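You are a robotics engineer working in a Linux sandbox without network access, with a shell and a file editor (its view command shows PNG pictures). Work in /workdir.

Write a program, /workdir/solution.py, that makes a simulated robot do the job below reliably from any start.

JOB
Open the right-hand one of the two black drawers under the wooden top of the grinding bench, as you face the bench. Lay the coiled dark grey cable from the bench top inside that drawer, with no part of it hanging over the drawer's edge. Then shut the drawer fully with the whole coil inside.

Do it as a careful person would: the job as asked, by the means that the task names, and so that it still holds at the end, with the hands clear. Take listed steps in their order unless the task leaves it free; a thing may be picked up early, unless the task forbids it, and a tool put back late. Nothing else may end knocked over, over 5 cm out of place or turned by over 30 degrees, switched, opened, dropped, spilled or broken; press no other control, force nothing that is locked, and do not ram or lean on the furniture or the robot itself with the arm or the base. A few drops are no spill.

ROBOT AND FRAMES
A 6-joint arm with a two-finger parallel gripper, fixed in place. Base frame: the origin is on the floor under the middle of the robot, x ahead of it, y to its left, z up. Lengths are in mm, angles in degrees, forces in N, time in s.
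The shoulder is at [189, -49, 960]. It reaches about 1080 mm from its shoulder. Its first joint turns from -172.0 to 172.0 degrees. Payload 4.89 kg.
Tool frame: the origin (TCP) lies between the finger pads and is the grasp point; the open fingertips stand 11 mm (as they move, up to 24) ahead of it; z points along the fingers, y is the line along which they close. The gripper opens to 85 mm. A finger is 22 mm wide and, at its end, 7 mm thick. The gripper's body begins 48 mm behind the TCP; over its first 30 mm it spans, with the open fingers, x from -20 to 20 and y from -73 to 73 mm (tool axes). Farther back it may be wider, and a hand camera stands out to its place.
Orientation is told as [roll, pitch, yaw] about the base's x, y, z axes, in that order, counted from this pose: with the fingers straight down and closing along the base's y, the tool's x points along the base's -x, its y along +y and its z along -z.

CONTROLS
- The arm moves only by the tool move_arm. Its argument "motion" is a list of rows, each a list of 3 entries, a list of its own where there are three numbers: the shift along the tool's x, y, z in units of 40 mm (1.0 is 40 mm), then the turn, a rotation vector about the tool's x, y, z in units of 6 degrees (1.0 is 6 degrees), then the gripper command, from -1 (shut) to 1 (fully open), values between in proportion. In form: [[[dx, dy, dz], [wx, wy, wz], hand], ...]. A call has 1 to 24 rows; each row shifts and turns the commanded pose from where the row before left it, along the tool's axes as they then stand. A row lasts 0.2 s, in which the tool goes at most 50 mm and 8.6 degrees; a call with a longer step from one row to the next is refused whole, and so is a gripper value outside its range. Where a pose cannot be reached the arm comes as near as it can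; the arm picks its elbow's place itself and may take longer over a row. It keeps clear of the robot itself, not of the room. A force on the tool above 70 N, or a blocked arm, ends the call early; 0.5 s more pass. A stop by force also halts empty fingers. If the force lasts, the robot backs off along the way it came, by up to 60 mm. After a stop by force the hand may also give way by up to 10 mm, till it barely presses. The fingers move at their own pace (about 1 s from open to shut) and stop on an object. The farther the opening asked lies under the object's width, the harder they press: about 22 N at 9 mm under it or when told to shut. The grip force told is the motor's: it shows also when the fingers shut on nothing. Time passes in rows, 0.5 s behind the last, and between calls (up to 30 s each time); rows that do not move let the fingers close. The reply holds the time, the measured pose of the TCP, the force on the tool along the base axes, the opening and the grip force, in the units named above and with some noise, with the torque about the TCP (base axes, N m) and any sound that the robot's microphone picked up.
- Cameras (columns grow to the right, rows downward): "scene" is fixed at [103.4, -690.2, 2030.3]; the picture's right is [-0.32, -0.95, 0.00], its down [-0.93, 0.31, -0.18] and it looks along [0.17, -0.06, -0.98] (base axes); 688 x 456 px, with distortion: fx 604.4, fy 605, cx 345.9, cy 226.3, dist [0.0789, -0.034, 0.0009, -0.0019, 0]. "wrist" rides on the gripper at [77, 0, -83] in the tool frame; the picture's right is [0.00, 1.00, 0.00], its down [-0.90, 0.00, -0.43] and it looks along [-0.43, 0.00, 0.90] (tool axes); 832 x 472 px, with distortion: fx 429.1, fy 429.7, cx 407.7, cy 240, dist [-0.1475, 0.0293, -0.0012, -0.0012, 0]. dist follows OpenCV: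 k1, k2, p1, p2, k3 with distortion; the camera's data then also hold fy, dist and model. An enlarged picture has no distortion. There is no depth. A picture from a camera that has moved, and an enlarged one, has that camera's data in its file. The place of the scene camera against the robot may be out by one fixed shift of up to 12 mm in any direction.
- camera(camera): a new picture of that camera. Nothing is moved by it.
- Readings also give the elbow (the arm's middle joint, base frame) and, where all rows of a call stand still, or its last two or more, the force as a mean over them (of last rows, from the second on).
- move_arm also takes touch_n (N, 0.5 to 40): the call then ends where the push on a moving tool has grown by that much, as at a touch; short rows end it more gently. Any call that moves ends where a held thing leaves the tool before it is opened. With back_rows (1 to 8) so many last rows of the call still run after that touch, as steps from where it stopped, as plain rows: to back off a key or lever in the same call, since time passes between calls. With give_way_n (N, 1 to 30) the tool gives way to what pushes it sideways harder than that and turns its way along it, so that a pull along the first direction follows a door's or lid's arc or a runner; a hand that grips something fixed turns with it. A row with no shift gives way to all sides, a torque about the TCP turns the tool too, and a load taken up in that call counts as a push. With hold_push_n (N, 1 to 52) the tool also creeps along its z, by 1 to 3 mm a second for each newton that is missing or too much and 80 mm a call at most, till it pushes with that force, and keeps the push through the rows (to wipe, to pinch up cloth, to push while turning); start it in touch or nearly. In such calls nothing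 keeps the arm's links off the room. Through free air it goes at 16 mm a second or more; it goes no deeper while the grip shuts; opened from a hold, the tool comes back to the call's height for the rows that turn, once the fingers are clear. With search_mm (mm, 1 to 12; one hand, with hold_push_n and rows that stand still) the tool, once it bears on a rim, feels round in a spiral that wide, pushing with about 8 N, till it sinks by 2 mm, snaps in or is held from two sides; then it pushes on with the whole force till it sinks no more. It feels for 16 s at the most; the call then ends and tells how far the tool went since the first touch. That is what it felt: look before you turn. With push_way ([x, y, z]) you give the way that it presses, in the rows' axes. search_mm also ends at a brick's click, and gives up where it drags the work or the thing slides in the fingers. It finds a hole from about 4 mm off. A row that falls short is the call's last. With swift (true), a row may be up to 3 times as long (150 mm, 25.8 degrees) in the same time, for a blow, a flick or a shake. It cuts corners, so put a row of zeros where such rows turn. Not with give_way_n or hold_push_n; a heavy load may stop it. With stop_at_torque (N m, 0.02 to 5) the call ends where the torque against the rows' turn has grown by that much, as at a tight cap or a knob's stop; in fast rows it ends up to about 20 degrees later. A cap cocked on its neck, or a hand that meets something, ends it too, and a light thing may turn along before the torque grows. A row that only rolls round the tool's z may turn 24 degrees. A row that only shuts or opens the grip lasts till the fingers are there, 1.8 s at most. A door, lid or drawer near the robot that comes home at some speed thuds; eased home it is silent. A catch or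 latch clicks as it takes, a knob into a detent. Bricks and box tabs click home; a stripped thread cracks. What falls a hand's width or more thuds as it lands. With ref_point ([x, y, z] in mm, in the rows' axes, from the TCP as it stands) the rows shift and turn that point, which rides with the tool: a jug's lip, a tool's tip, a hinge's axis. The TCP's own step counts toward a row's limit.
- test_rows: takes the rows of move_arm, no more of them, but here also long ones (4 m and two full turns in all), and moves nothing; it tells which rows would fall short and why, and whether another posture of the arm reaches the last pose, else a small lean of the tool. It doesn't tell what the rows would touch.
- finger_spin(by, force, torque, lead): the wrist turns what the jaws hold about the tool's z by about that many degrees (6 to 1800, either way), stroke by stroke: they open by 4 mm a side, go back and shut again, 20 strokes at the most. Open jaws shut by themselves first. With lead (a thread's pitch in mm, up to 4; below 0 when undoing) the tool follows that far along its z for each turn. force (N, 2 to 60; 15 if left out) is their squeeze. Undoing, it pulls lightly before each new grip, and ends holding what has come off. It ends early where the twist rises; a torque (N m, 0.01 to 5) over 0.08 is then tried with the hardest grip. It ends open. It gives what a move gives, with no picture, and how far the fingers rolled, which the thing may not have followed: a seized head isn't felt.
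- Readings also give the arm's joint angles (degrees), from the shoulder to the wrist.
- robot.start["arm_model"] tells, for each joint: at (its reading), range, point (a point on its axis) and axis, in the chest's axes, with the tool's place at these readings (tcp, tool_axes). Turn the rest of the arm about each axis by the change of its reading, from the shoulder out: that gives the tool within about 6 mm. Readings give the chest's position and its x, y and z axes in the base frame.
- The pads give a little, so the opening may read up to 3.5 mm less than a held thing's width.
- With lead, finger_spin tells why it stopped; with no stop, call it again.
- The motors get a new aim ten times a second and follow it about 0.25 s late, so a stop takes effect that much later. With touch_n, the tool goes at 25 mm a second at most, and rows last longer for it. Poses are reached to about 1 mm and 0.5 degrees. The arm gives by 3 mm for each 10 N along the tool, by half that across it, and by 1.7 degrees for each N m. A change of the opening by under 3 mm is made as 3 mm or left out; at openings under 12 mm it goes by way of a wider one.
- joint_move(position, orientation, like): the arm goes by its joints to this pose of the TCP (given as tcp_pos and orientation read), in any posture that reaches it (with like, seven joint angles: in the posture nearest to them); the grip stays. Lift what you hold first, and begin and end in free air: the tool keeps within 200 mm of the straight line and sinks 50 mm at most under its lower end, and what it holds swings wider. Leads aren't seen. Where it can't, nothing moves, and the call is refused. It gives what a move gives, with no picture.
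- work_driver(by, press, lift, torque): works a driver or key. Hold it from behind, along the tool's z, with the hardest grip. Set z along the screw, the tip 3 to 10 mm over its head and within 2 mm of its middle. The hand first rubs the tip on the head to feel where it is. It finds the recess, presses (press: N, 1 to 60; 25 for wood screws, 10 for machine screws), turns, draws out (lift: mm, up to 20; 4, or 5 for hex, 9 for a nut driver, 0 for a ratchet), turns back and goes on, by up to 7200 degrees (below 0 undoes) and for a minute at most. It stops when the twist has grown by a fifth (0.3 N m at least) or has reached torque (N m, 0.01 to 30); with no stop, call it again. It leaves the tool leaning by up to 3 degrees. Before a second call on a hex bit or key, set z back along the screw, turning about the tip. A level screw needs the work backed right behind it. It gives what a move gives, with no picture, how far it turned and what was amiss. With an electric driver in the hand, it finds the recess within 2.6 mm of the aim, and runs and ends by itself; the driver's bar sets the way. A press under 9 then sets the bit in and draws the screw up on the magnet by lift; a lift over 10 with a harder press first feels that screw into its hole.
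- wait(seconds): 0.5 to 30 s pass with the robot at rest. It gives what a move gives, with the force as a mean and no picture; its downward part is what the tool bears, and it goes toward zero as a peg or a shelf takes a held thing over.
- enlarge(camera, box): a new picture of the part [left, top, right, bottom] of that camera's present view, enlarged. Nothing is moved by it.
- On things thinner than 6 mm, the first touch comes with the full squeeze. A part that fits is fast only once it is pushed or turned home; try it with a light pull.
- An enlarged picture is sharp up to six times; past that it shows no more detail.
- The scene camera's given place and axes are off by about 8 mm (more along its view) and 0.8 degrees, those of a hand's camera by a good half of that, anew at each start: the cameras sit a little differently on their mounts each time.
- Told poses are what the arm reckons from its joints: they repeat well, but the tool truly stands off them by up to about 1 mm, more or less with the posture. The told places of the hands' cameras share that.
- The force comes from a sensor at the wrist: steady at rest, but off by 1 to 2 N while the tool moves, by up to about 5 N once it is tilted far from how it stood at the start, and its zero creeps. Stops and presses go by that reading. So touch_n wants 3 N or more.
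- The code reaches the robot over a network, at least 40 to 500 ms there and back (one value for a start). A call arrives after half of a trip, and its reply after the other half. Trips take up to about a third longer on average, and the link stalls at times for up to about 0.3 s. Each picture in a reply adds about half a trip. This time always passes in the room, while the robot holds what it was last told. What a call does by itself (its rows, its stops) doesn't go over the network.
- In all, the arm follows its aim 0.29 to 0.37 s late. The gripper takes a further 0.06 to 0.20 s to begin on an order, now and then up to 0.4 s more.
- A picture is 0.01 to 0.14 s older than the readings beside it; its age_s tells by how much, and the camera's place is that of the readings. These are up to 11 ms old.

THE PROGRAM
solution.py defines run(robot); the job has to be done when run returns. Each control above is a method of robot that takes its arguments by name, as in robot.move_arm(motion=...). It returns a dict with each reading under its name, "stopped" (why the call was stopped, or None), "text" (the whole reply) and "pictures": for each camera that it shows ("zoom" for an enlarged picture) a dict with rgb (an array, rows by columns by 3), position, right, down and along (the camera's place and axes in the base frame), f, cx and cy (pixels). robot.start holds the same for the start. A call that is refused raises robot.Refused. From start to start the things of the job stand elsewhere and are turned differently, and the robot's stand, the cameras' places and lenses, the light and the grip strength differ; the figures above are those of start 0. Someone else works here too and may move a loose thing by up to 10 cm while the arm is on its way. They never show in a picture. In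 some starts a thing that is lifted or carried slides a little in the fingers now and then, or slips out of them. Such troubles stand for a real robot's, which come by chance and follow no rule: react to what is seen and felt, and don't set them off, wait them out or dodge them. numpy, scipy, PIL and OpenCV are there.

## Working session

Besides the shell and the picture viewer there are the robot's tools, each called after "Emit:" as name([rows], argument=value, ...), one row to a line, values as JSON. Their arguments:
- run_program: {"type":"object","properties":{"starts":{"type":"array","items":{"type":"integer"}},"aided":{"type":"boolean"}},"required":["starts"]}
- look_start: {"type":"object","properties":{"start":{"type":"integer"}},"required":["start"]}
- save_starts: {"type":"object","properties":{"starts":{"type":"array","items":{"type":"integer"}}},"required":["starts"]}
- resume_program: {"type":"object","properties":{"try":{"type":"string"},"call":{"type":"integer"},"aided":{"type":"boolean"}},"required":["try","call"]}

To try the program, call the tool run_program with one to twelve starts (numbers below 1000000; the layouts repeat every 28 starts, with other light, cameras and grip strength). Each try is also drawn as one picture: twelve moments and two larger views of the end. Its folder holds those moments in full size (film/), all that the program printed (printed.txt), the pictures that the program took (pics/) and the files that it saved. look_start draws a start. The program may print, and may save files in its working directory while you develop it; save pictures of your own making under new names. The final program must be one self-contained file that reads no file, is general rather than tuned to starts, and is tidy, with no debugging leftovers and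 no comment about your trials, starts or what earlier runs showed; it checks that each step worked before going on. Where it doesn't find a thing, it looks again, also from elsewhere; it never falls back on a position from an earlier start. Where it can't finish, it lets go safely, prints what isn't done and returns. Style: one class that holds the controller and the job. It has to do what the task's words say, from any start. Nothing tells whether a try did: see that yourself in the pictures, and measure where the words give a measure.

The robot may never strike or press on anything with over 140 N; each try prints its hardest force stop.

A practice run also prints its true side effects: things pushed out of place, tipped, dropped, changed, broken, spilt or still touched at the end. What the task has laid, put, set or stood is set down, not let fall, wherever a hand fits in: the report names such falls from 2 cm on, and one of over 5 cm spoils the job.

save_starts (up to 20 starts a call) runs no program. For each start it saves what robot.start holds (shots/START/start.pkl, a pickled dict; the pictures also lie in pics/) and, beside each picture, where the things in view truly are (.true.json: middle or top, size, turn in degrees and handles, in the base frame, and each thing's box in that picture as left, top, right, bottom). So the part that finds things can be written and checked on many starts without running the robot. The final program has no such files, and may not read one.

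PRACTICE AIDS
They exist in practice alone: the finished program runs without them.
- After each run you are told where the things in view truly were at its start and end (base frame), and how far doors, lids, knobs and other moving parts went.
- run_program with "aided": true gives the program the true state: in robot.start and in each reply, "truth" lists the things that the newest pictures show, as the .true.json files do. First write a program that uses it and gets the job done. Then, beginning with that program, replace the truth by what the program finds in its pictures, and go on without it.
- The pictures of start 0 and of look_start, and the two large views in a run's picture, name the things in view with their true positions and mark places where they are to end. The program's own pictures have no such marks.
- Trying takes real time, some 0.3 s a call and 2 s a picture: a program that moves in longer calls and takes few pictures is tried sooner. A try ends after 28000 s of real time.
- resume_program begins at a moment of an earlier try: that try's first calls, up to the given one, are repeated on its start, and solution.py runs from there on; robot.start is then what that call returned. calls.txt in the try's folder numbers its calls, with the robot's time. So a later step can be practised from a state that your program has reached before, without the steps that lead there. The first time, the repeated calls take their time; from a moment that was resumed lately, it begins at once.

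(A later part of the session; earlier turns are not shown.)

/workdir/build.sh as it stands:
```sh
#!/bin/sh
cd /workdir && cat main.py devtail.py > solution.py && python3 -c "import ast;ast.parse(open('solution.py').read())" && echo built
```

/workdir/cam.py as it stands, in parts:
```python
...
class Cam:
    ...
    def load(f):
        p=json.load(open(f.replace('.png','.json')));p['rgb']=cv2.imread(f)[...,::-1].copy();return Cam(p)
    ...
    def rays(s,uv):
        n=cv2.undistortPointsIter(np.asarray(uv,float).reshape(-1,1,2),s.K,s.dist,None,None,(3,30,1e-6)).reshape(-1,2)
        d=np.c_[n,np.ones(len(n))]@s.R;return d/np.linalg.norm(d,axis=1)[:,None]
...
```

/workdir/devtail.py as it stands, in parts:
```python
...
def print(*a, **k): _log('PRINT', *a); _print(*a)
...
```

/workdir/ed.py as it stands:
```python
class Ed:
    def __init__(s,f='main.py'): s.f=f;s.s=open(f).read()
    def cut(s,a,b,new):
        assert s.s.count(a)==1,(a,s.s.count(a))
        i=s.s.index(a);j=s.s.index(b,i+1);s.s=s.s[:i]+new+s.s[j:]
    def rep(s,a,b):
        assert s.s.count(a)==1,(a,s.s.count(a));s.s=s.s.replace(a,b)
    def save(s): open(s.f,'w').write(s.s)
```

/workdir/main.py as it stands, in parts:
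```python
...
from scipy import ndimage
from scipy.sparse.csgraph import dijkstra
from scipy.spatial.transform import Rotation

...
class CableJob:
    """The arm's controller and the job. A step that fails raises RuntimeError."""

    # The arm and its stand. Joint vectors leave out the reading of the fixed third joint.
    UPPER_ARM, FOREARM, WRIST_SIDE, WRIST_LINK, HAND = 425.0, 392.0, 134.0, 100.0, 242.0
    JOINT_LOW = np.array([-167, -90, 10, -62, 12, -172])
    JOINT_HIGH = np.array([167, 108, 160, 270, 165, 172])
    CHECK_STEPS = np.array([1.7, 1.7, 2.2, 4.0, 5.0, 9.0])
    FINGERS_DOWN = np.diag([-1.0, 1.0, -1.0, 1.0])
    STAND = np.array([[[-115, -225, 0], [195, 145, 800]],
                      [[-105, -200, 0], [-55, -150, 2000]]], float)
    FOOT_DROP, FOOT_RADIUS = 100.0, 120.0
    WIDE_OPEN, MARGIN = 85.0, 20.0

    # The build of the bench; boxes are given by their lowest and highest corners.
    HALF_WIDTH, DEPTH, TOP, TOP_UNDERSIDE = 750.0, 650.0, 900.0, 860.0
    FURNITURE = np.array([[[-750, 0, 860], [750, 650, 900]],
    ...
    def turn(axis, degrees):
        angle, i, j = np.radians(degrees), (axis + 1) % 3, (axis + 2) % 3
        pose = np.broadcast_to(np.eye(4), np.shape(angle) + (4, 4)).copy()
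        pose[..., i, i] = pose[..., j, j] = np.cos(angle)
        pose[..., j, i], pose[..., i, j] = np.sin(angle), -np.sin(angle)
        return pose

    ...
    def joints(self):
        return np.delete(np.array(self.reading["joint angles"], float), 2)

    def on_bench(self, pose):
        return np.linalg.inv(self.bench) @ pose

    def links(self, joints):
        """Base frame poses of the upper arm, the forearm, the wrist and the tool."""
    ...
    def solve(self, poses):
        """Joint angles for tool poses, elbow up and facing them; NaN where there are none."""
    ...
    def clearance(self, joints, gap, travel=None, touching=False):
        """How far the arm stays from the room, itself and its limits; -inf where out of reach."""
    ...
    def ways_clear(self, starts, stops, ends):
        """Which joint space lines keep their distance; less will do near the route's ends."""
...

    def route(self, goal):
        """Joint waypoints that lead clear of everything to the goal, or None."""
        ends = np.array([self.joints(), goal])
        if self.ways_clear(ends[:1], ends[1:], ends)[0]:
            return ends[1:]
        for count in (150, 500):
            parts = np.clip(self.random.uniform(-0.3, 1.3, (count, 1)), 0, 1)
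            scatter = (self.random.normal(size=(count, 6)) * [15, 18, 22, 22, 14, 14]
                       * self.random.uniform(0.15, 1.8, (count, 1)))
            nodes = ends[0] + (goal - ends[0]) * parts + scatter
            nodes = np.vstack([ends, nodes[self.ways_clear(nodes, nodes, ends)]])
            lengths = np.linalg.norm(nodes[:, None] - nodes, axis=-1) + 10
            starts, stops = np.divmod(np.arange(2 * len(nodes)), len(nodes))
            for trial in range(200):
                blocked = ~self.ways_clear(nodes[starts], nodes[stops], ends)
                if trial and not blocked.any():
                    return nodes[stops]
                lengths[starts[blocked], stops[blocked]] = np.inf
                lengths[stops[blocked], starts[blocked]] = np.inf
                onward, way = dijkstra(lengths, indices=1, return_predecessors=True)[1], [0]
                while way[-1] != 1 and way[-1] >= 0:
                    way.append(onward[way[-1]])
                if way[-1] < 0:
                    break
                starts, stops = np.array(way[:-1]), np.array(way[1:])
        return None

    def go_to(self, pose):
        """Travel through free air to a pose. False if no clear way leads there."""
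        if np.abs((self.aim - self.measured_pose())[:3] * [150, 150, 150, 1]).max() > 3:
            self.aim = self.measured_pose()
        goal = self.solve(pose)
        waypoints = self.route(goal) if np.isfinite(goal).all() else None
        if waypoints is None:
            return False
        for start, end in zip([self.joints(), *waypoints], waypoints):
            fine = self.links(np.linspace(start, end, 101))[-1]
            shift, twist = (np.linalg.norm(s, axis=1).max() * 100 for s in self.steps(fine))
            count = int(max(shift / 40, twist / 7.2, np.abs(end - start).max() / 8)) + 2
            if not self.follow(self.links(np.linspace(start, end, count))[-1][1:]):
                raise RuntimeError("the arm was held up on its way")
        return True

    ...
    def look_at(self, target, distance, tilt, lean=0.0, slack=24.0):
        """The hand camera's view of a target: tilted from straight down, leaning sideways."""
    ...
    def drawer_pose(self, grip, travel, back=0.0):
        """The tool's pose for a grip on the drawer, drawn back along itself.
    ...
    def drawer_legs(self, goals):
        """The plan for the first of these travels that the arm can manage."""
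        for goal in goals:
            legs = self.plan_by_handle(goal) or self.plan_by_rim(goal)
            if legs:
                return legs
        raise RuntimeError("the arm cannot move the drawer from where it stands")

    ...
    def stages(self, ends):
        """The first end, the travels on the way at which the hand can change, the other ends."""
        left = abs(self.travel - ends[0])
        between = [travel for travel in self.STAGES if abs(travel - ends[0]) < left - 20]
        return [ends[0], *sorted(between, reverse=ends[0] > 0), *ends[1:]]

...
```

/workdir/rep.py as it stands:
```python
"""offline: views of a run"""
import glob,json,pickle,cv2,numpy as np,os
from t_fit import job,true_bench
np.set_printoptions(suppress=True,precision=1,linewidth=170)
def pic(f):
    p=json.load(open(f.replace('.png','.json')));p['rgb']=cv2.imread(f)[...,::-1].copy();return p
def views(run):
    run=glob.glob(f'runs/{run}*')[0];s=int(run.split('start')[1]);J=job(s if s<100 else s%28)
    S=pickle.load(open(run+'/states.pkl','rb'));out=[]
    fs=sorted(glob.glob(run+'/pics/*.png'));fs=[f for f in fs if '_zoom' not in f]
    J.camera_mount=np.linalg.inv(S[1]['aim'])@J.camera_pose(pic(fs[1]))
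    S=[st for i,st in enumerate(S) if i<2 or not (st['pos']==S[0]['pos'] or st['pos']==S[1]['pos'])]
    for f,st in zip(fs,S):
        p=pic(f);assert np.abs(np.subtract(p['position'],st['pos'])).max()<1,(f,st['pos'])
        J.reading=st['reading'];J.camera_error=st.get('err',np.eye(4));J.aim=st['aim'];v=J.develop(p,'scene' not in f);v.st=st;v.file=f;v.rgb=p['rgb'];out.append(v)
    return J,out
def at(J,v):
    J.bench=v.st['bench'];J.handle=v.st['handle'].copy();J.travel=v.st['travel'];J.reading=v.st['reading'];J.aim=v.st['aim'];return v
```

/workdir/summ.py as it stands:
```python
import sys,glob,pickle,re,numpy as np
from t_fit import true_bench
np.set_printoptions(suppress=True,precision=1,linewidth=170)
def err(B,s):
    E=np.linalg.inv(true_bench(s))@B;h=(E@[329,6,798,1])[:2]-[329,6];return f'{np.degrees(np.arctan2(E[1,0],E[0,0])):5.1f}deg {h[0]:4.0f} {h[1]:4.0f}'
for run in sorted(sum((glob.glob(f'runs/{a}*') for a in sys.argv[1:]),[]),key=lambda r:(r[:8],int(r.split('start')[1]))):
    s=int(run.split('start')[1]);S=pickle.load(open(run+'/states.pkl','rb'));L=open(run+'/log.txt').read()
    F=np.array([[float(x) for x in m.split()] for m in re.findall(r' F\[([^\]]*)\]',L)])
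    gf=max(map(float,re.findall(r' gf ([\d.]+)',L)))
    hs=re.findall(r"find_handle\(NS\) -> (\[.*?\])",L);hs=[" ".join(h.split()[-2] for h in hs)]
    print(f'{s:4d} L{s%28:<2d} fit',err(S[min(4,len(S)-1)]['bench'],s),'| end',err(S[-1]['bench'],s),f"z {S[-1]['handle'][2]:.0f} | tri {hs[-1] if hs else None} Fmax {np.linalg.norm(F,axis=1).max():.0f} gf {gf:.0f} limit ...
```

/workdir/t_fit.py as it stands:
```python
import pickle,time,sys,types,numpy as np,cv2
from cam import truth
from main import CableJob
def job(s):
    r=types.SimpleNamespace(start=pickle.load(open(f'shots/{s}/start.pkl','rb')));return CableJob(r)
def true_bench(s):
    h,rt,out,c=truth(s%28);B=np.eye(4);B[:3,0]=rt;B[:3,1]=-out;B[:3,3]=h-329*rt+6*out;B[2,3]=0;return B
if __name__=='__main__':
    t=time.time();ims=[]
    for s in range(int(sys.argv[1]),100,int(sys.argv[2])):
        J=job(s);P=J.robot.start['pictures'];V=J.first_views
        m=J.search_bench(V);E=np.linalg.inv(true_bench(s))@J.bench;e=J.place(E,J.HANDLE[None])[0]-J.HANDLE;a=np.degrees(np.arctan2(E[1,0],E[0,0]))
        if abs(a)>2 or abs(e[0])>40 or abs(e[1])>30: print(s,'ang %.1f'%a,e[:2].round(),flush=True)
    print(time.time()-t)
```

View /workdir/viz/a.png

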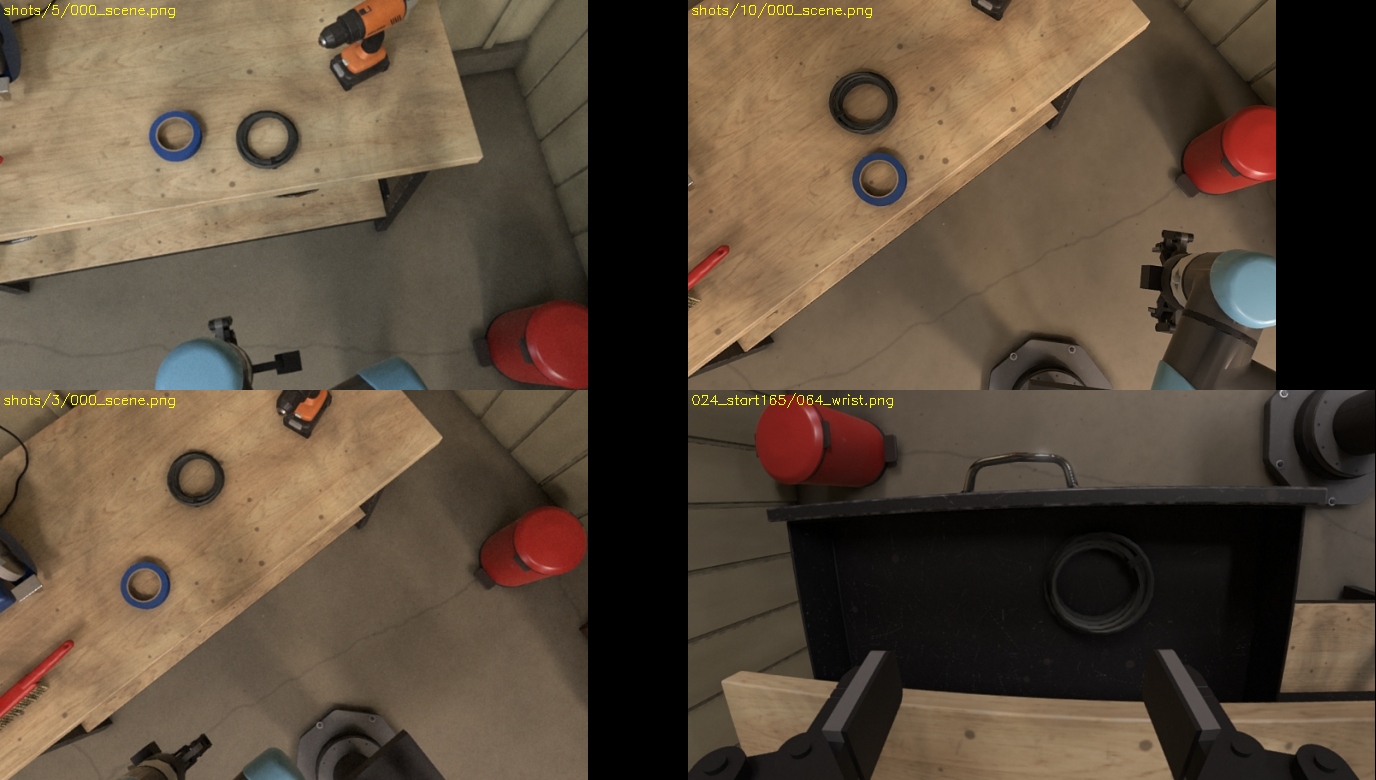

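```bash
cd /workdir; cat > /tmp/q.py <<'EOF'
import sys; sys.path.insert(0,'/workdir')
import numpy as np
from t_fit import true_bench
from cam import Cam
np.set_printoptions(suppress=True,precision=0,linewidth=170)
A=np.zeros((3,3));b=np.zeros(3)
for f,s,uv in (('shots/3/pics/000_scene.png',3,(551/588,150/390)),('runs/024_start165/pics/064_wrist.png',165,(102/688,53/390))):
    c=Cam.load(f);B=np.linalg.inv(true_bench(s));d=B[:3,:3]@c.rays([np.multiply(uv,c.rgb.shape[1::-1])])[0];p=(B@np.r_[c.pos,1])[:3]
    M=np.eye(3)-np.outer(d,d);A+=M;b+=M@p
print(np.linalg.solve(A,b))
EOF
timeout 100 python3 /tmp/q.py; cat t_route.py; cat t_cov2.py
```

```text
[1184. -471.  235.]
from rep import *
import time
J=job(21);J.bench=true_bench(21);J.travel=135.;J.reading=dict(J.reading);J.reading['joint angles']=[-80,25,0,96,121,90,-125];J.reading['opening']=50;J.gap=36
g=J.solve(J.drawer_pose(np.array([78,0,1,0.]),135,48))
for i in range(5):
    t=time.time();r=J.route(g);print(None if r is None else r.round(),round(time.time()-t,1))
import sys,time,numpy as np
sys.argv+=['x','x'];from t_fit import job,true_bench
np.set_printoptions(suppress=True,precision=0,linewidth=150)
def seq(J):
    out=''
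    for ends in (J.OPEN_TRAVELS,[0.0]):
        goal=None
        for _ in range(8):
            if goal in ends: break
            legs=J.drawer_legs(J.stages(ends));goal=J.travel=legs[-1][1]
            out+=' '.join(f'{a[:2]}{"R%d"%a[3] if a[3] else ""}>{b:.0f}' for a,b in legs)+' | '
    return out
J=job(3);rng=np.random.default_rng(1)
for s in range(int(sys.argv[1]),28,2):
    o=[]
    for k in range(5):
        J.bench=true_bench(s)@(J.shift(329)@J.turn(2,rng.normal()*0.7)@J.shift(-329+rng.normal()*4,rng.normal()*4) if k else np.eye(4));J.travel=0.
        try: r=seq(J);o.append(r if k==0 else str(r.count('|'))+'R'*('R' in r)+('' if '>290' in r else '-'))
        except RuntimeError: o.append(f'FAIL at {J.travel}')
    print(s,*o,flush=True)
```

```bash
cd /workdir; cat > /tmp/e5.py <<'EOF'
import sys; sys.path.insert(0,'/workdir')
from ed import Ed
e=Ed()
e.rep('''    # The build of the bench; boxes are given by their lowest and highest corners.
''','''    # The build of the bench and what is kept clear of round it: its top, its frame, two walls
    # and whatever stands on the floor. Boxes are given by their lowest and highest corners.
''')
e.rep('''                          [[1300, -2000, 0], [1500, 900, 2500]]], float)
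''','''                          [[1300, -2000, 0], [1500, 900, 2500]],
                          [[-2000, -2000, 0], [1500, 900, 550]]], float)
''')
e.save()
EOF
python3 /tmp/e5.py
cat > t_route2.py <<'EOF'
from rep import *
import time
J,V=views('024_start161');v=[v for v in V if v.st['travel']>160][0];at(J,v)
J.travel=165.;J.reading=dict(J.reading);q=J.solve(J.drawer_pose(np.array([70,0,1,0.]),165,48));print(q,J.clearance(q[None],36),J.clearance(q[None],50))
J.reading['joint angles']=np.insert(q,2,0);J.reading['opening']=36.7;J.gap=50
g=J.solve(J.drawer_pose(np.array([0,0,-1,-110.]),165,48));print(g)
for i in range(16):
    t=time.time();r=J.route(g);print(None if r is None else (len(r),J.on_bench(J.links(r)[-1])[:,:3,3].round().tolist()),round(time.time()-t,1),flush=True)
EOF
timeout 300 python3 t_route2.py
```

```text
[-122.1   49.   131.   211.6   23.7   33.9] [9.5] [9.5]
[ -82.8   22.3  100.2  122.6   90.  -127.7]
None 5.2
(4, [[710.0, -301.0, 760.0], [604.0, -106.0, 1027.0], [195.0, -179.0, 913.0], [219.0, -108.0, 900.0]]) 3.6
(5, [[613.0, -325.0, 635.0], [203.0, -248.0, 603.0], [181.0, -290.0, 742.0], [331.0, -159.0, 1017.0], [219.0, -108.0, 900.0]]) 1.3
None 5.8
None 6.3
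(3, [[395.0, -219.0, 744.0], [760.0, -206.0, 1446.0], [219.0, -108.0, 900.0]]) 1.8
(3, [[762.0, -224.0, 879.0], [370.0, -65.0, 946.0], [219.0, -108.0, 900.0]]) 3.9
(6, [[574.0, -267.0, 666.0], [247.0, -252.0, 712.0], [-43.0, -231.0, 742.0], [116.0, -188.0, 815.0], [397.0, -218.0, 965.0], [219.0, -108.0, 900.0]]) 3.0
None 5.9
(3, [[526.0, -250.0, 722.0], [849.0, -215.0, 960.0], [219.0, -108.0, 900.0]]) 2.7
None 1.6
(5, [[417.0, -228.0, 775.0], [129.0, -346.0, 641.0], [258.0, -302.0, 767.0], [258.0, -94.0, 1044.0], [219.0, -108.0, 900.0]]) 3.0
(4, [[592.0, -220.0, 804.0], [519.0, -74.0, 1309.0], [367.0, -110.0, 972.0], [219.0, -108.0, 900.0]]) 4.4
(3, [[813.0, -176.0, 1213.0], [279.0, -85.0, 935.0], [219.0, -108.0, 900.0]]) 1.9
None 7.1
None 5.6
```

```bash
cd /workdir; cat > t_cases.py <<'EOF'
"""collect route problems round the drawer for all layouts"""
import sys,time,pickle,numpy as np
sys.argv+=['x','x'];from t_fit import job,true_bench
cases=[]
rng=np.random.default_rng(1)
for s in range(28):
    J=job(s);J.bench=true_bench(s);J.travel=0.;J.reading=dict(J.reading)
    def look(*a,**k):
        got=[];lf=J.look_from;J.look_from=lambda p:got.append(p);J.look_at(*a,**k);J.look_from=lf;return J.solve(got[0][0])
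    q=look(J.HANDLE+[0,0,30],300,58,0,slack=7);close=q;gap=85
    for ends in (J.OPEN_TRAVELS,[0.0]):
        goal=None
        for _ in range(8):
            if goal in ends: break
            legs=J.drawer_legs(J.stages(ends));g=legs[0][0];ng=50 if g[3] else 36
            cases.append((s,J.travel,q,J.solve(J.drawer_pose(g,J.travel,48)),gap,ng))
            goal=J.travel=legs[-1][1];q=J.solve(J.drawer_pose(legs[-1][0],J.travel,48));gap=ng
        n=look([J.handle[0],J.handle[1]+15-J.travel/2,800],440,13,slack=9) if goal else close
        cases.append((s,J.travel,q,n,gap,85 if J.clearance(q[None],85)>10 else gap));q=n;gap=85
pickle.dump(cases,open('cases.pkl','wb'));print(len(cases))
EOF
timeout 500 python3 t_cases.py
cat > t_route3.py <<'EOF'
import sys,time,pickle,importlib,numpy as np,types
mod=importlib.import_module(sys.argv[1]);N=int(sys.argv[2]);sel=sys.argv[3:] 
sys.argv=['x','x','x'];from t_fit import true_bench
cases=pickle.load(open('cases.pkl','rb'));tot=[]
for i,(s,tr,q,g,g0,g1) in enumerate(cases):
    if sel and str(i) not in sel: continue
    J=mod.CableJob(types.SimpleNamespace(start=pickle.load(open(f'shots/{s}/start.pkl','rb'))));J.bench=true_bench(s);J.travel=tr
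    J.reading=dict(J.reading);J.reading['joint angles']=np.insert(q,2,0);J.reading['opening']=g0;J.gap=g1
    e=np.array([q,g])
    if J.ways_clear(e[:1],e[1:],e)[0]: continue
    out=[];t=time.process_time()
    for k in range(N):
        r=J.route(g)
        out.append(np.nan if r is None else np.linalg.norm(np.diff(np.vstack([q,r]),axis=0),axis=1).sum()-np.linalg.norm(g-q))
    t=(time.process_time()-t)/N;tot.append((np.isnan(out).mean(),np.nanmean(out+[np.nan]) if not np.isnan(out).all() else np.nan,t))
    if np.isnan(out).any() or np.nanmax(out)>60 or sel: print(i,'L',s,f'travel {tr:.0f}',np.round(out),f'{t:.1f}s',flush=True)
print(len(tot),np.nanmean(tot,0))
EOF
timeout 550 python3 t_route3.py main 3
```

```text
132
54 L 12 travel 0 [nan nan nan] 2.5s
59 L 12 travel 0 [34. 36. 74.] 0.7s
97 L 21 travel 165 [nan nan 65.] 7.0s
100 L 21 travel 135 [ 54. 127. 123.] 2.3s
102 [ 0.01633987 11.37641965  0.75920796]
```

```bash
cd /workdir; cp main.py alt.py; cat > /tmp/e6.py <<'EOF'
import sys; sys.path.insert(0,'/workdir')
from ed import Ed
e=Ed('alt.py')
e.rep('''    def route(self, goal):
''','''    def ways_out(self, ends):
        """Postures that short, clear steps lead to from a route's ends, out of tight places."""
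        nodes, front = [], np.repeat(ends, 5, 0)
        for _ in range(8):
            tries = front[:, None] + self.random.normal(size=(len(front), 30, 6)) * self.STRIDE
            best = tries[np.arange(len(front)), self.clearance(tries, self.gap).argmax(1)]
            front = np.where(self.ways_clear(front, best, ends)[:, None], best, front)
            nodes.append(front)
        return np.unique(np.vstack(nodes), axis=0)

    def route(self, goal):
''')
e.rep('''    FINGERS_DOWN =''','''    STRIDE = np.array([3.0, 3.0, 4.0, 5.0, 4.0, 4.0])
    FINGERS_DOWN =''')
e.rep('''        for count in (150, 500):''','''        for count in (150, 300, 500):''')
e.rep('''            nodes = np.vstack([ends, nodes[self.ways_clear(nodes, nodes, ends)]])
''','''            nodes = np.vstack([ends, nodes[self.ways_clear(nodes, nodes, ends)],
                               self.ways_out(ends)])
''')
e.save()
EOF
python3 /tmp/e6.py; timeout 550 python3 t_route3.py alt 8 54 59 97 100; python3 - <<'EOF'
import pickle,sys,numpy as np
sys.argv+=['x','x'];from t_fit import job,true_bench
np.set_printoptions(suppress=True,precision=0,linewidth=150)
s,tr,q,g,a,b=pickle.load(open('cases.pkl','rb'))[54];J=job(s);J.bench=true_bench(s);print(q,g,a,b,J.clearance(np.array([q,g]),a),J.clearance(np.array([q,g]),b))
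EOF
```

```text
54 L 12 travel 0 [15. nan nan  7. 14. nan 15. 11.] 10.8s
59 L 12 travel 0 [nan 19. 14. 14. 15. 14. 19. 16.] 2.0s
97 L 21 travel 165 [nan nan nan nan nan nan nan nan] 11.5s
100 L 21 travel 135 [nan 19. nan nan 33. nan nan 17.] 9.9s
4 [ 0.53125    17.13086291  8.55173481]
[-72.  -8. 141. 163.  76. -23.] [-90.  62. 126. 243.  18.  62.] 85 36 [79. 18.] [79. 21.]
```

```bash
cd /workdir; ls -d runs/*start{12,40,68,96,124} 2>/dev/null; grep -l "no clear way" runs/*/log.txt; sed -n 1,28p runs/021_start124/log.txt | cut -c1-190
```

```text
runs/016_start12
runs/017_start12
runs/021_start124
runs/017_start20/log.txt
runs/017_start21/log.txt
runs/024_start161/log.txt
  = refine_bench([NS, NS], arr(30, 3), [30, 20, 14, 10]) -> [ 224.2 -354.   640. ]  [0.4s] travel 0.0
  = search_bench([NS, NS]) -> [ 224.2 -354.   640. ]  [1.4s] travel 0.0
#1 t6 move_arm 15  p[ 206.  -125.7 1320.9] F[0.1 0.  0.3] op 85.2 gf 0.1 q[-47   0  65  69  94   1]
#2 camera {'camera': 'wrist'}
  = look_at([250, 90, 880], 600, 30, -5) -> NS  [0.1s] travel 0.0
  = refine_bench([NS, NS, NS], arr(30, 3), [30, 20, 14, 10]) -> [ 225.4 -340.   642.4]  [0.6s] travel 0.0
  = search_bench([NS, NS, NS]) -> [ 225.4 -340.   642.4]  [2.2s] travel 0.0
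#3 t11 move_arm 10  p[ 228.9 -196.1 1250.3] F[ 2.8  1.7 -1. ] op 85.2 gf 0.1 q[-65 -42 130 144  72 -11]
#4 camera {'camera': 'wrist'}
  = look_at([230, 250, 1170], 560, 84) -> NS  [0.1s] travel 0.0
#5 t13 move_arm 9  p[ 328.  -138.6  957.8] F[ 1.8  1.2 -0.6] op 85.2 gf 0.1 q[-74 -10 142 162  75 -25]
#6 camera {'camera': 'wrist'}
  = look_at([329.   6. 828.], 300, 58, 0) -> NS  [0.1s] travel 0.0
  = sight_camera([NS, NS, NS]) -> None  [0.0s] travel 0.0
  = refine_bench([NS, NS], [[ 225.4 -340.   642.4]], [20, 12, 8, 4, 3, 2]) -> [ 225.7 -350.   640.8]  [0.0s] travel 0.0
  = find_handle(NS) -> [335.9  10.5 798. ]  [0.0s] travel 0.0
  = drawer_legs([290.00, 165.00, 135.00, 100.00, 60.00, 270.00, 255.00, 240.00]) -> [[[ 78. -30.   1.   0.], 47.14], [[ 44. -30.   1.   0.], 165.00]]  [0.3s] travel 0.0
#7 t18 move_arm 13  p[162.9 -92.2 762.4] F[ 2.7  1.7 -0.8] op 35.6 gf 0.0 q[-38  54 137 245 101  73]
#8 t20 move_arm 7  p[301.6 -40.2 807.4] F[ 2.2  1.  -0.4] op 35.6 gf 0.1 q[-46  65 123 266 118  90]
#9 t24 move_arm 24 {'touch_n': 5} p[338.1  21.5 793.8] F[ 1.8 -0.4 -1. ] op 35.6 gf 0.0 q[-51  66 114 259 113  88] STOP stopped in row 21: the force on the tool changed by as much as was ask
#10 t26 move_arm 5  p[301.8 -39.4 807.2] F[ 2.3  1.4 -0.5] op 35.6 gf 0.0 q[-46  65 122 265 118  90]
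  = feel_front() -> None  [0.8s] travel 0.0
  = survey() -> None  [4.8s] travel 0.0
  = drawer_legs([290.00, 165.00, 135.00, 100.00, 60.00, 270.00, 255.00, 240.00]) -> [[[78. 30.  1.  0.], 35.36], [[44. 20.  1.  0.], 165.00]]  [0.3s] travel 0.0
#11 t30 move_arm 8  p[ 558.1 -114.3  919.7] F[1.1 0.4 0.6] op 35.6 gf 0.0 q[-76  41 134 249 112  98]
#12 t32 move_arm 6  p[564.  -46.  722.7] F[2.5 1.  0. ] op 35.6 gf 0.0 q[-87  60 124 238  78  75]
#13 t34 move_arm 8  p[414.3 -54.8 806.5] F[ 3.1  0.9 -3. ] op 35.6 gf 0.0 q[-96  61 129 239  19  66]
#14 t35 move_arm 2  p[355.9 -40.  806.9] F[ 3.1  0.4 -2.8] op 35.6 gf 0.1 q[-90  62 126 242  17  61]
```

```bash
cd /workdir; cp main.py alt.py; cat > /tmp/e6.py <<'EOF'
import sys; sys.path.insert(0,'/workdir')
from ed import Ed
e=Ed('alt.py')
e.cut('''    def route(self, goal):
''','''    def go_to(self, pose):''','''    def branch(self, tree, aims, reach, ends):
        """Clear lines from the nearest of a tree's ways toward the aims, as longer ways."""
        tips = np.array([way[-1] for way in tree])
        apart = np.linalg.norm(aims[:, None] - tips, axis=-1)
        nearest, share = apart.argmin(1), reach / np.maximum(apart.min(1), reach)
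        stops = tips[nearest] + (aims - tips[nearest]) * share[:, None]
        clear = self.ways_clear(tips[nearest], stops, ends)
        return {aim: [*tree[nearest[aim]], stops[aim]] for aim in np.flatnonzero(clear)}

    def shorten(self, way, ends):
        """Cut the corners of a way, from each of its ends in turn."""
        for _ in range(2):
            rest = np.vstack([np.linspace(a, b, 4)[1:] for a, b in zip(way, way[1:])])
            way = [way[0]]
            while len(rest):
                clear = self.ways_clear(np.broadcast_to(way[-1], rest.shape), rest, ends)
                farthest = np.flatnonzero(clear).max(initial=0)
                way, rest = [*way, rest[farthest]], rest[farthest + 1:]
            way.reverse()
        return np.array(way)

    def route(self, goal):
        """Joint waypoints that lead clear of everything to the goal, or None.

        A tree of clear ways grows from each end till the two can be joined."""
        ends = np.array([self.joints(), goal])
        if self.ways_clear(ends[:1], ends[1:], ends)[0]:
            return ends[1:]
        trees = [[end]] for end in ends
        for side in [0, 1] * 25:
            parts = np.clip(self.random.uniform(-0.3, 1.3, (60, 1)), 0, 1)
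            scatter = (self.random.normal(size=(60, 6)) * [15, 18, 22, 22, 14, 14]
                       * self.random.uniform(0.15, 1.8, (60, 1)))
            aims = ends[0] + (goal - ends[0]) * parts + scatter
            grown = list(self.branch(trees[side], aims, 25, ends).values())
            trees[side] += grown
            if grown:
                joins = self.branch(trees[1 - side], np.array([way[-1] for way in grown]), 999, ends)
                ways = [grown[index] + way[-2::-1] for index, way in joins.items()]
                if ways:
                    way = min(ways, key=lambda way: np.linalg.norm(np.diff(way, axis=0), axis=1).sum())
                    return self.shorten(way[::-1] if side else way, ends)[1:]
        return None

'''.replace('trees = [[end]] for end in ends','trees = [[[end]] for end in ends]'))
e.save()
EOF
python3 /tmp/e6.py; sed -i 's/out.append(np.nan if r is None/nw.append(0 if r is None else len(r));out.append(np.nan if r is None/; s/;tot=\[\]/;tot=[];nw=[]/; s/^print(len(tot),np.nanmean(tot,0))/print(len(tot),np.nanmean(tot,0),np.bincount(nw))/' t_route3.py; (timeout 280 python3 t_route3.py alt 8 54 59 97 100 > /tmp/o1 &  timeout 500 python3 t_route3.py alt 3 > /tmp/o2; wait); cat /tmp/o1 /tmp/o2
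```

```text
54 L 12 travel 0 [19. 15. 14. 21.  9. 11. 15. 28.] 2.0s
59 L 12 travel 0 [11.  9. 23. 13. 16.  5. 13.  7.] 0.3s
97 L 21 travel 165 [65. 61. 39. 32. 62. 50. 28. 71.] 1.5s
100 L 21 travel 135 [13. 30. 46. 26. 13. 34. 26. 44.] 0.9s
4 [ 0.         27.13435187  1.17467016] [ 0  0  2 13  6  6  3  2]
97 L 21 travel 165 [65. 61. 39.] 1.4s
102 [0.         6.91109526 0.40715668] [  0   0 218  56  23   7   1   1]
```

```bash
cd /workdir; cp main.py main_024.py; cat > /tmp/e7.py <<'EOF'
import sys; sys.path.insert(0,'/workdir')
from ed import Ed
e=Ed()
e.rep('from scipy.sparse.csgraph import dijkstra\n','')
e.cut('''    def route(self, goal):
''','''    def go_to(self, pose):''','''    def branches(self, tree, aims, ends, reach=np.inf):
        """For each aim, the tree's nearest way taken on toward it; None where that is blocked."""
        tips = np.array([way[-1] for way in tree])
        apart = np.linalg.norm(aims[:, None] - tips, axis=-1)
        nearest, share = apart.argmin(1), 1 / np.maximum(apart.min(1) / reach, 1)
        stops = tips[nearest] + (aims - tips[nearest]) * share[:, None]
        clear = self.ways_clear(tips[nearest], stops, ends)
        return [[*tree[index], stop] if free else None
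                for index, stop, free in zip(nearest, stops, clear)]

    def shorten(self, way, ends):
        """Cut the corners of a way, from each of its ends in turn."""
        for _ in range(2):
            rest = np.vstack([np.linspace(a, b, 4)[1:] for a, b in zip(way, way[1:])])
            way = [way[0]]
            while len(rest):
                clear = self.ways_clear(np.broadcast_to(way[-1], rest.shape), rest, ends)
                farthest = np.flatnonzero(clear).max(initial=0)
                way, rest = [*way, rest[farthest]], rest[farthest + 1:]
            way.reverse()
        return np.array(way)

    def route(self, goal):
        """Joint waypoints that lead clear of everything to the goal, or None.

        A tree of clear ways grows from each end till the two can be joined."""
        ends = np.array([self.joints(), goal])
        if self.ways_clear(ends[:1], ends[1:], ends)[0]:
            return ends[1:]
        trees = [[[end]] for end in ends]
        for side in [0, 1] * 25:
            parts = np.clip(self.random.uniform(-0.3, 1.3, (60, 1)), 0, 1)
            scatter = (self.random.normal(size=(60, 6)) * [15, 18, 22, 22, 14, 14]
                       * self.random.uniform(0.15, 1.8, (60, 1)))
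            aims = ends[0] + (goal - ends[0]) * parts + scatter
            grown = [way for way in self.branches(trees[side], aims, ends, 25) if way]
            if not grown:
                continue
            trees[side] += grown
            met = self.branches(trees[1 - side], np.array([way[-1] for way in grown]), ends)
            ways = [ours + theirs[-2::-1] for ours, theirs in zip(grown, met) if theirs]
            if ways:
                way = min(ways, key=lambda way: np.linalg.norm(np.diff(way, axis=0), axis=1).sum())
                return self.shorten(way[::-1] if side else way, ends)[1:]
        return None

''')
e.save()
EOF
python3 /tmp/e7.py; awk 'length>100{print FILENAME": "FNR": "length}' main.py; timeout 500 python3 t_route3.py main 2;  ./build.sh
```

```text
97 L 21 travel 165 [65. 61.] 1.6s
102 [0.         6.96773799 0.44200551] [  0   0 145  38  16   3   1   1]
built
```

Emit:
run_program(starts=[152,180,189,160,156,148,150,162,163,164,166,167])

```text
start 152: the program ran to its end; ended at 188 s after 84 calls; force stops 0; side effects: none; picture: runs/025_start152/film.png
truly, at the start (base frame, mm): right grinding bench drawer middle [608.0, -578.0, 778.0], slid to 0.0 (shut 0.0, open 415.0); coiled grey lead middle [730.0, -627.0, 911.0], turned -105.0 degrees; cordless drill middle [528.0, -747.0, 1011.0], turned 65.0 degrees
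truly, at the end (base frame, mm): right grinding bench drawer middle [608.0, -578.0, 778.0], slid to 0.0 (shut 0.0, open 415.0); masking tape middle [812.0, -388.0, 912.0], turned 45.0 degrees
truly, parts that move: right grinding bench drawer slides from 0 (shut) to 415 (open) mm: 0 at the start, 0 to 291 on the way, 0 at the end
The coil lies in the right-hand drawer, and the drawer is shut.

start 180: the program ran to its end; ended at 196 s after 83 calls; force stops 0; side effects: none; picture: runs/025_start180/film.png
truly, at the start (base frame, mm): right grinding bench drawer middle [608.0, -578.0, 778.0], slid to 0.0 (shut 0.0, open 415.0); coiled grey lead middle [730.0, -627.0, 911.0], turned -105.0 degrees
truly, at the end (base frame, mm): right grinding bench drawer middle [608.0, -578.0, 778.0], slid to -0.0 (shut 0.0, open 415.0); masking tape middle [812.0, -388.0, 912.0], turned 45.0 degrees
truly, parts that move: right grinding bench drawer slides from 0 (shut) to 415 (open) mm: 0 at the start, 0 to 289.5 on the way, -0 at the end
The coil lies in the right-hand drawer, and the drawer is shut.

start 189: the program ran to its end; ended at 189 s after 82 calls; force stops 0; side effects: none; picture: runs/025_start189/film.png
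truly, at the start (base frame, mm): right grinding bench drawer middle [395.0, -861.0, 778.0], slid to 0.0 (shut 0.0, open 415.0); coiled grey lead middle [340.0, -753.0, 911.0], turned 115.0 degrees
truly, at the end (base frame, mm): right grinding bench drawer middle [395.0, -861.0, 778.0], slid to -0.0 (shut 0.0, open 415.0); masking tape middle [510.0, -581.0, 912.0], turned 45.0 degrees
truly, parts that move: right grinding bench drawer slides from 0 (shut) to 415 (open) mm: 0 at the start, 0 to 286.4 on the way, -0 at the end
The coil lies in the right-hand drawer, and the drawer is shut.

start 160: the program ran to its end; ended at 145 s after 63 calls; force stops 0; side effects: none; picture: runs/025_start160/film.png
truly, at the start (base frame, mm): right grinding bench drawer middle [719.0, 396.0, 778.0], slid to 0.0 (shut 0.0, open 415.0); coiled grey lead middle [875.0, 596.0, 911.0], turned 70.0 degrees; masking tape middle [578.0, 649.0, 912.0], turned 135.0 degrees
truly, at the end (base frame, mm): right grinding bench drawer middle [719.0, 396.0, 778.0], slid to 0.0 (shut 0.0, open 415.0); cordless drill middle [888.0, 316.0, 1011.0], turned 155.0 degrees
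truly, parts that move: right grinding bench drawer slides from 0 (shut) to 415 (open) mm: 0 at the start, 0 to 287.7 on the way, 0 at the end
The coil lies in the right-hand drawer, and the drawer is shut.

start 156: the program ran to its end; ended at 117 s after 56 calls; force stops 0; side effects: none; picture: runs/025_start156/film.png
truly, at the start (base frame, mm): right grinding bench drawer middle [829.0, 788.0, 778.0], slid to 0.0 (shut 0.0, open 415.0); coiled grey lead middle [534.0, 927.0, 911.0], turned 99.0 degrees
truly, at the end (base frame, mm): right grinding bench drawer middle [829.0, 502.0, 778.0], slid to 285.6 (shut 0.0, open 415.0); coiled grey lead middle [534.0, 927.0, 911.0], turned 99.0 degrees; right grinding bench drawer inside top [829.0, 603.0, 747.0], turned 0.0 degrees; masking tape middle [409.0, 750.0, 912.0], turned 180.0 degrees; hand brush middle [100.0, 720.0, 939.0], turned -175.0 degrees
truly, parts that move: right grinding bench drawer slides from 0 (shut) to 415 (open) mm: 0 at the start, 0 to 285.6 on the way, 285.6 at the end
Trouble while trying to lay the coil in it: no grip on the coil is in reach and clear of other things.
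Trouble while trying to lay the coil in it: no grip on the coil is in reach and clear of other things.
Trouble while trying to lay the coil in it: no grip on the coil is in reach and clear of other things.
Trouble while trying to lay the coil in it: no grip on the coil is in reach and clear of other things.
Trouble while trying to lay the coil in it: no grip on the coil is in reach and clear of other things.
Trouble while trying to lay the coil in it: no grip on the coil is in reach and clear of other things.
Trouble while trying to lay the coil in it: no grip on the coil is in reach and clear of other things.
Not done: lay the coil in it, shut it.

start 148: the program ran to its end; ended at 149 s after 65 calls; force stops 0; side effects: none; picture: runs/025_start148/film.png
truly, at the start (base frame, mm): right grinding bench drawer middle [889.0, -229.0, 778.0], slid to 0.0 (shut 0.0, open 415.0); coiled grey lead middle [977.0, -139.0, 911.0], turned -35.0 degrees
truly, at the end (base frame, mm): right grinding bench drawer middle [889.0, -229.0, 778.0], slid to 0.0 (shut 0.0, open 415.0)
truly, parts that move: right grinding bench drawer slides from 0 (shut) to 415 (open) mm: 0 at the start, 0 to 285.8 on the way, 0 at the end
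The coil lies in the right-hand drawer, and the drawer is shut.

start 150: the program ran to its end; ended at 201 s after 78 calls; force stops 0; side effects: none; picture: runs/025_start150/film.png
truly, at the start (base frame, mm): right grinding bench drawer middle [431.0, -896.0, 778.0], slid to 0.0 (shut 0.0, open 415.0); coiled grey lead middle [605.0, -781.0, 911.0], turned 35.0 degrees
truly, at the end (base frame, mm): right grinding bench drawer middle [431.0, -896.0, 778.0], slid to 0.0 (shut 0.0, open 415.0); masking tape middle [546.0, -617.0, 912.0], turned 45.0 degrees
truly, parts that move: right grinding bench drawer slides from 0 (shut) to 415 (open) mm: 0 at the start, 0 to 288 on the way, 0 at the end
The coil lies in the right-hand drawer, and the drawer is shut.

start 162: the program ran to its end; ended at 170 s after 76 calls; force stops 0; side effects: none; picture: runs/025_start162/film.png
truly, at the start (base frame, mm): right grinding bench drawer middle [431.0, -896.0, 778.0], slid to 0.0 (shut 0.0, open 415.0); coiled grey lead middle [354.0, -798.0, 911.0], turned -59.0 degrees
truly, at the end (base frame, mm): right grinding bench drawer middle [431.0, -896.0, 778.0], slid to 0.0 (shut 0.0, open 415.0)
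truly, parts that move: right grinding bench drawer slides from 0 (shut) to 415 (open) mm: 0 at the start, 0 to 286.8 on the way, 0 at the end
The coil lies in the right-hand drawer, and the drawer is shut.

start 163: the program ran to its end; ended at 161 s after 64 calls; force stops 0; side effects: none; picture: runs/025_start163/film.png
truly, at the start (base frame, mm): right grinding bench drawer middle [838.0, -179.0, 778.0], slid to 0.0 (shut 0.0, open 415.0); coiled grey lead middle [1044.0, -107.0, 911.0], turned 148.0 degrees
truly, at the end (base frame, mm): right grinding bench drawer middle [838.0, -179.0, 778.0], slid to 0.0 (shut 0.0, open 415.0)
truly, parts that move: right grinding bench drawer slides from 0 (shut) to 415 (open) mm: 0 at the start, 0 to 287.2 on the way, 0 at the end
The coil lies in the right-hand drawer, and the drawer is shut.

start 164: the program ran to its end; ended at 152 s after 70 calls; force stops 0; side effects: none; picture: runs/025_start164/film.png
truly, at the start (base frame, mm): right grinding bench drawer middle [537.0, -861.0, 778.0], slid to 0.0 (shut 0.0, open 415.0); coiled grey lead middle [580.0, -802.0, 911.0], turned 89.0 degrees
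truly, at the end (base frame, mm): right grinding bench drawer middle [537.0, -861.0, 778.0], slid to -0.0 (shut 0.0, open 415.0); cordless drill middle [458.0, -1029.0, 1011.0], turned 65.0 degrees
truly, parts that move: right grinding bench drawer slides from 0 (shut) to 415 (open) mm: 0 at the start, 0 to 287.6 on the way, -0 at the end
The coil lies in the right-hand drawer, and the drawer is shut.

start 166: the program ran to its end; ended at 176 s after 76 calls; force stops 0; side effects: none; picture: runs/025_start166/film.png
truly, at the start (base frame, mm): right grinding bench drawer middle [396.0, -932.0, 778.0], slid to 0.0 (shut 0.0, open 415.0); coiled grey lead middle [429.0, -869.0, 911.0], turned -126.0 degrees
truly, at the end (base frame, mm): right grinding bench drawer middle [396.0, -932.0, 778.0], slid to -0.0 (shut 0.0, open 415.0); masking tape middle [619.0, -653.0, 912.0], turned 45.0 degrees
truly, parts that move: right grinding bench drawer slides from 0 (shut) to 415 (open) mm: 0 at the start, 0 to 288.8 on the way, -0 at the end
The coil lies in the right-hand drawer, and the drawer is shut.

start 167: the program ran to its end; ended at 167 s after 75 calls; force stops 0; side effects: none; picture: runs/025_start167/film.png
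truly, at the start (base frame, mm): right grinding bench drawer middle [396.0, -932.0, 778.0], slid to 0.0 (shut 0.0, open 415.0); coiled grey lead middle [330.0, -805.0, 911.0], turned -51.0 degrees
truly, at the end (base frame, mm): right grinding bench drawer middle [396.0, -932.0, 778.0], slid to -0.0 (shut 0.0, open 415.0); masking tape middle [612.0, -754.0, 912.0], turned 45.0 degrees
truly, parts that move: right grinding bench drawer slides from 0 (shut) to 415 (open) mm: 0 at the start, 0 to 288.3 on the way, -0 at the end
The coil lies in the right-hand drawer, and the drawer is shut.
```

```bash
cd /workdir; sed -n 1,200p runs/025_start156/log.txt | grep -v "^#" | cut -c1-190 | head -60; timeout 100 python3 summ.py 025; ls runs/025_start156/pics/*.png | head -20; grep -h "hover_over" runs/*start16/log.txt runs/*start44/log.txt runs/*start72/log.txt | cut -c1-170
```

```text
  = refine_bench([NS, NS], arr(30, 3), [30, 20, 14, 10]) -> [  0.5 480.  594.6]  [0.3s] travel 0.0
  = search_bench([NS, NS]) -> [  0.5 480.  594.6]  [1.0s] travel 0.0
  = look_at([250, 90, 880], 600, 30, -5) -> NS  [0.1s] travel 0.0
  = refine_bench([NS, NS, NS], arr(30, 3), [30, 20, 14, 10]) -> [ -0.  504.  598.4]  [0.4s] travel 0.0
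  = search_bench([NS, NS, NS]) -> [ -0.  504.  598.4]  [1.5s] travel 0.0
  = look_at([230, 250, 1170], 560, 84) -> NS  [0.1s] travel 0.0
  = look_at([329.   6. 828.], 300, 58, 0) -> NS  [0.1s] travel 0.0
  = sight_camera([NS, NS, NS]) -> None  [0.0s] travel 0.0
  = refine_bench([NS, NS], [[ -0.  504.  598.4]], [20, 12, 8, 4, 3, 2]) -> [ -0.1 505.  588. ]  [0.0s] travel 0.0
  = find_handle(NS) -> [324.1  10.5 798. ]  [0.0s] travel 0.0
  = drawer_legs([290.00, 165.00, 135.00, 100.00, 60.00, 270.00, 255.00, 240.00]) -> [[[78.  0.  1.  0.], 103.57], [[52.  0.  1.  0.], 290.00]]  [0.2s] travel 0.0
  = feel_front() -> None  [0.4s] travel 0.0
  = survey() -> None  [3.1s] travel 0.0
  = drawer_legs([290.00, 165.00, 135.00, 100.00, 60.00, 270.00, 255.00, 240.00]) -> [[[78.  0.  1.  0.], 103.57], [[52.  0.  1.  0.], 290.00]]  [0.2s] travel 0.0
  = take_drawer([78.  0.  1.  0.]) -> None  [0.0s] travel 0.0
  = slide_drawer([78.  0.  1.  0.], 103.57) -> None  [0.0s] travel 103.6
  = change_grip([78.  0.  1.  0.], [52.  0.  1.  0.]) -> None  [0.0s] travel 103.6
  = slide_drawer([52.  0.  1.  0.], 290.00) -> None  [0.0s] travel 290.0
  = leave_drawer() -> None  [0.0s] travel 290.0
  = look_at([329.89, -124.00, 800], 440, 13) -> NS  [0.1s] travel 290.0
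  = drawer_travel(NS) -> 290.00  [0.0s] travel 290.0
  = open_drawer() -> None  [0.3s] travel 290.0
  = open_drawer() -> None  [0.0s] travel 290.0
  = look_at([200, 340, 900.00], 580, 32, 5.20) -> NS  [0.1s] travel 290.0
  = ring_search(NS, arr(472, 832), [-750.00, -20], [750.00, 650.00], 911.00, fn) -> [[ 42. 325. 911.], 0.95]  [0.0s] travel 290.0
  = coil_on_top(NS) -> [ 41.1 324.8 911. ]  [0.0s] travel 290.0
  = look_at([260, 340, 900.00], 580, 32, -50.63) -> NS  [0.1s] travel 290.0
  = ring_search(NS, arr(472, 832), [-750.00, -20], [750.00, 650.00], 911.00, fn) -> [[ 33. 319. 911.], 0.95]  [0.0s] travel 290.0
  = coil_on_top(NS) -> [ 33.6 317.5 911. ]  [0.0s] travel 290.0
  = map_things([ 33.6 317.5 911. ]) -> None  [0.1s] travel 290.0
  = plan_pick([ 33.6 317.5 911. ], None) -> None  [0.4s] travel 290.0
  ! hover_over_coil: RuntimeError no grip on the coil is in reach and clear of other things
  ! stow_coil: RuntimeError no grip on the coil is in reach and clear of other things
PRINT Trouble while trying to lay the coil in it: no grip on the coil is in reach and clear of other things.
  = let_go() -> None  [0.0s] travel 290.0
  = open_drawer() -> None  [0.0s] travel 290.0
  = look_at([200, 340, 900.00], 580, 32, 5.20) -> NS  [0.1s] travel 290.0
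  = ring_search(NS, arr(472, 832), [-750.00, -20], [750.00, 650.00], 911.00, fn) -> [[ 42. 325. 911.], 0.95]  [0.0s] travel 290.0
  = coil_on_top(NS) -> [ 40.9 324.2 911. ]  [0.0s] travel 290.0
  = look_at([260, 340, 900.00], 580, 32, -50.63) -> NS  [0.1s] travel 290.0
  = ring_search(NS, arr(472, 832), [-750.00, -20], [750.00, 650.00], 911.00, fn) -> [[ 33. 322. 911.], 0.94]  [0.0s] travel 290.0
  = coil_on_top(NS) -> [ 36.2 319.1 911. ]  [0.0s] travel 290.0
  = map_things([ 36.2 319.1 911. ]) -> None  [0.1s] travel 290.0
  = plan_pick([ 36.2 319.1 911. ], None) -> None  [0.4s] travel 290.0
  ! hover_over_coil: RuntimeError no grip on the coil is in reach and clear of other things
  ! stow_coil: RuntimeError no grip on the coil is in reach and clear of other things
PRINT Trouble while trying to lay the coil in it: no grip on the coil is in reach and clear of other things.
  = let_go() -> None  [0.0s] travel 290.0
  = open_drawer() -> None  [0.0s] travel 290.0
  = look_at([200, 340, 900.00], 580, 32, 5.20) -> NS  [0.1s] travel 290.0
  = ring_search(NS, arr(472, 832), [-750.00, -20], [750.00, 650.00], 911.00, fn) -> [[ 42. 325. 911.], 0.95]  [0.0s] travel 290.0
  = coil_on_top(NS) -> [ 40.4 324.2 911. ]  [0.0s] travel 290.0
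  = look_at([260, 340, 900.00], 580, 32, -50.63) -> NS  [0.1s] travel 290.0
  = ring_search(NS, arr(472, 832), [-750.00, -20], [750.00, 650.00], 911.00, fn) -> [[ 36. 322. 911.], 0.93]  [0.0s] travel 290.0
  = coil_on_top(NS) -> [ 37.  319.6 911. ]  [0.0s] travel 290.0
  = map_things([ 37.  319.6 911. ]) -> None  [0.1s] travel 290.0
  = plan_pick([ 37.  319.6 911. ], None) -> None  [0.5s] travel 290.0
  ! hover_over_coil: RuntimeError no grip on the coil is in reach and clear of other things
  ! stow_coil: RuntimeError no grip on the coil is in reach and clear of other things
PRINT Trouble while trying to lay the coil in it: no grip on the coil is in reach and clear of other things.
 148 L8  fit   0.1deg   -2   -7 | end   0.3deg    0    2 z 799 | tri 798. -1. -1.5 Fmax 7 gf 30 limit 0 exc 0
 150 L10 fit   0.5deg    4   -8 | end   0.4deg    1    1 z 797 | tri 798. 2. 1.5 Fmax 11 gf 24 limit 0 exc 0
 152 L12 fit  -0.3deg    3  -10 | end  -0.2deg    0   -2 z 798 | tri 798. 6.5 6. Fmax 12 gf 24 limit 0 exc 0
 156 L16 fit  -0.0deg    4   -2 | end  -0.1deg    1    1 z 798 | tri 798. Fmax 8 gf 34 limit 0 exc 14
 160 L20 fit   0.0deg    4   -1 | end   0.7deg    2    1 z 798 | tri 798. 6. 6. Fmax 9 gf 38 limit 0 exc 0
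 162 L22 fit  -0.2deg   -9  -17 | end  -0.2deg   -1    2 z 798 | tri 798. 3. 3. Fmax 11 gf 28 limit 0 exc 0
 163 L23 fit  -0.1deg    1  -17 | end  -0.1deg    1    1 z 798 | tri 798. -1. -1. Fmax 8 gf 31 limit 0 exc 0
 164 L24 fit   0.1deg   15   -0 | end   0.8deg    1    1 z 799 | tri 798. 0. -0.5 Fmax 21 gf 30 limit 0 exc 0
 166 L26 fit  -1.0deg    5   -9 | end   0.4deg   -1    1 z 799 | tri 798. 4. 4. Fmax 8 gf 32 limit 0 exc 0
 167 L27 fit   0.3deg  -18  -18 | end   0.2deg   -3    1 z 798 | tri 798. 1.5 1.5 Fmax 7 gf 36 limit 0 exc 0
 180 L12 fit   0.4deg   -5  -13 | end   0.1deg   -3    0 z 799 | tri 798. 2. 3. Fmax 10 gf 35 limit 0 exc 0
 189 L21 fit  -0.3deg   14  -16 | end  -0.0deg   -0    1 z 798 | tri 798. 3. 3. Fmax 8 gf 22 limit 0 exc 0
runs/025_start156/pics/000_scene.png
runs/025_start156/pics/000_wrist.png
runs/025_start156/pics/002_wrist.png
runs/025_start156/pics/005_wrist.png
runs/025_start156/pics/008_wrist.png
runs/025_start156/pics/040_wrist.png
runs/025_start156/pics/042_wrist.png
runs/025_start156/pics/045_wrist.png
runs/025_start156/pics/047_wrist.png
runs/025_start156/pics/050_wrist.png
runs/025_start156/pics/052_wrist.png
runs/025_start156/pics/055_wrist.png
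runs/025_start156/pics/057_wrist.png
runs/025_start156/pics/060_wrist.png
runs/025_start156/pics/062_wrist.png
runs/025_start156/pics/065_wrist.png
runs/025_start156/pics/067_wrist.png
runs/025_start156/pics/070_wrist.png
runs/025_start156/pics/072_wrist.png
runs/025_start156/pics/075_wrist.png
  = hover_over_coil([ 36.8 331.3 911. ]) -> NS grip [96. -1. 32.] c [ 25.6 332.4 911. ] drop [182.2 -90.4 776.7]  [0.6s] travel 278.0
  = hover_over_coil([ 35.  319.5 911. ]) -> NS grip [252.   1.  40.] c [ 36.4 329.3 911. ] drop [199.9 -70.7 773.9]  [1.5s] travel 290.0
  = hover_over_coil([ 103.  -107.   758.3]) -> NS grip [288.  -1.   0.] c [ 103.  -107.   758.3] drop [199.5 -93.  772.5]  [0.4s] travel 290.0grep: runs/*start44/log.txt: No such file or directory
grep: runs/*start72/log.txt: No such file or directory
```

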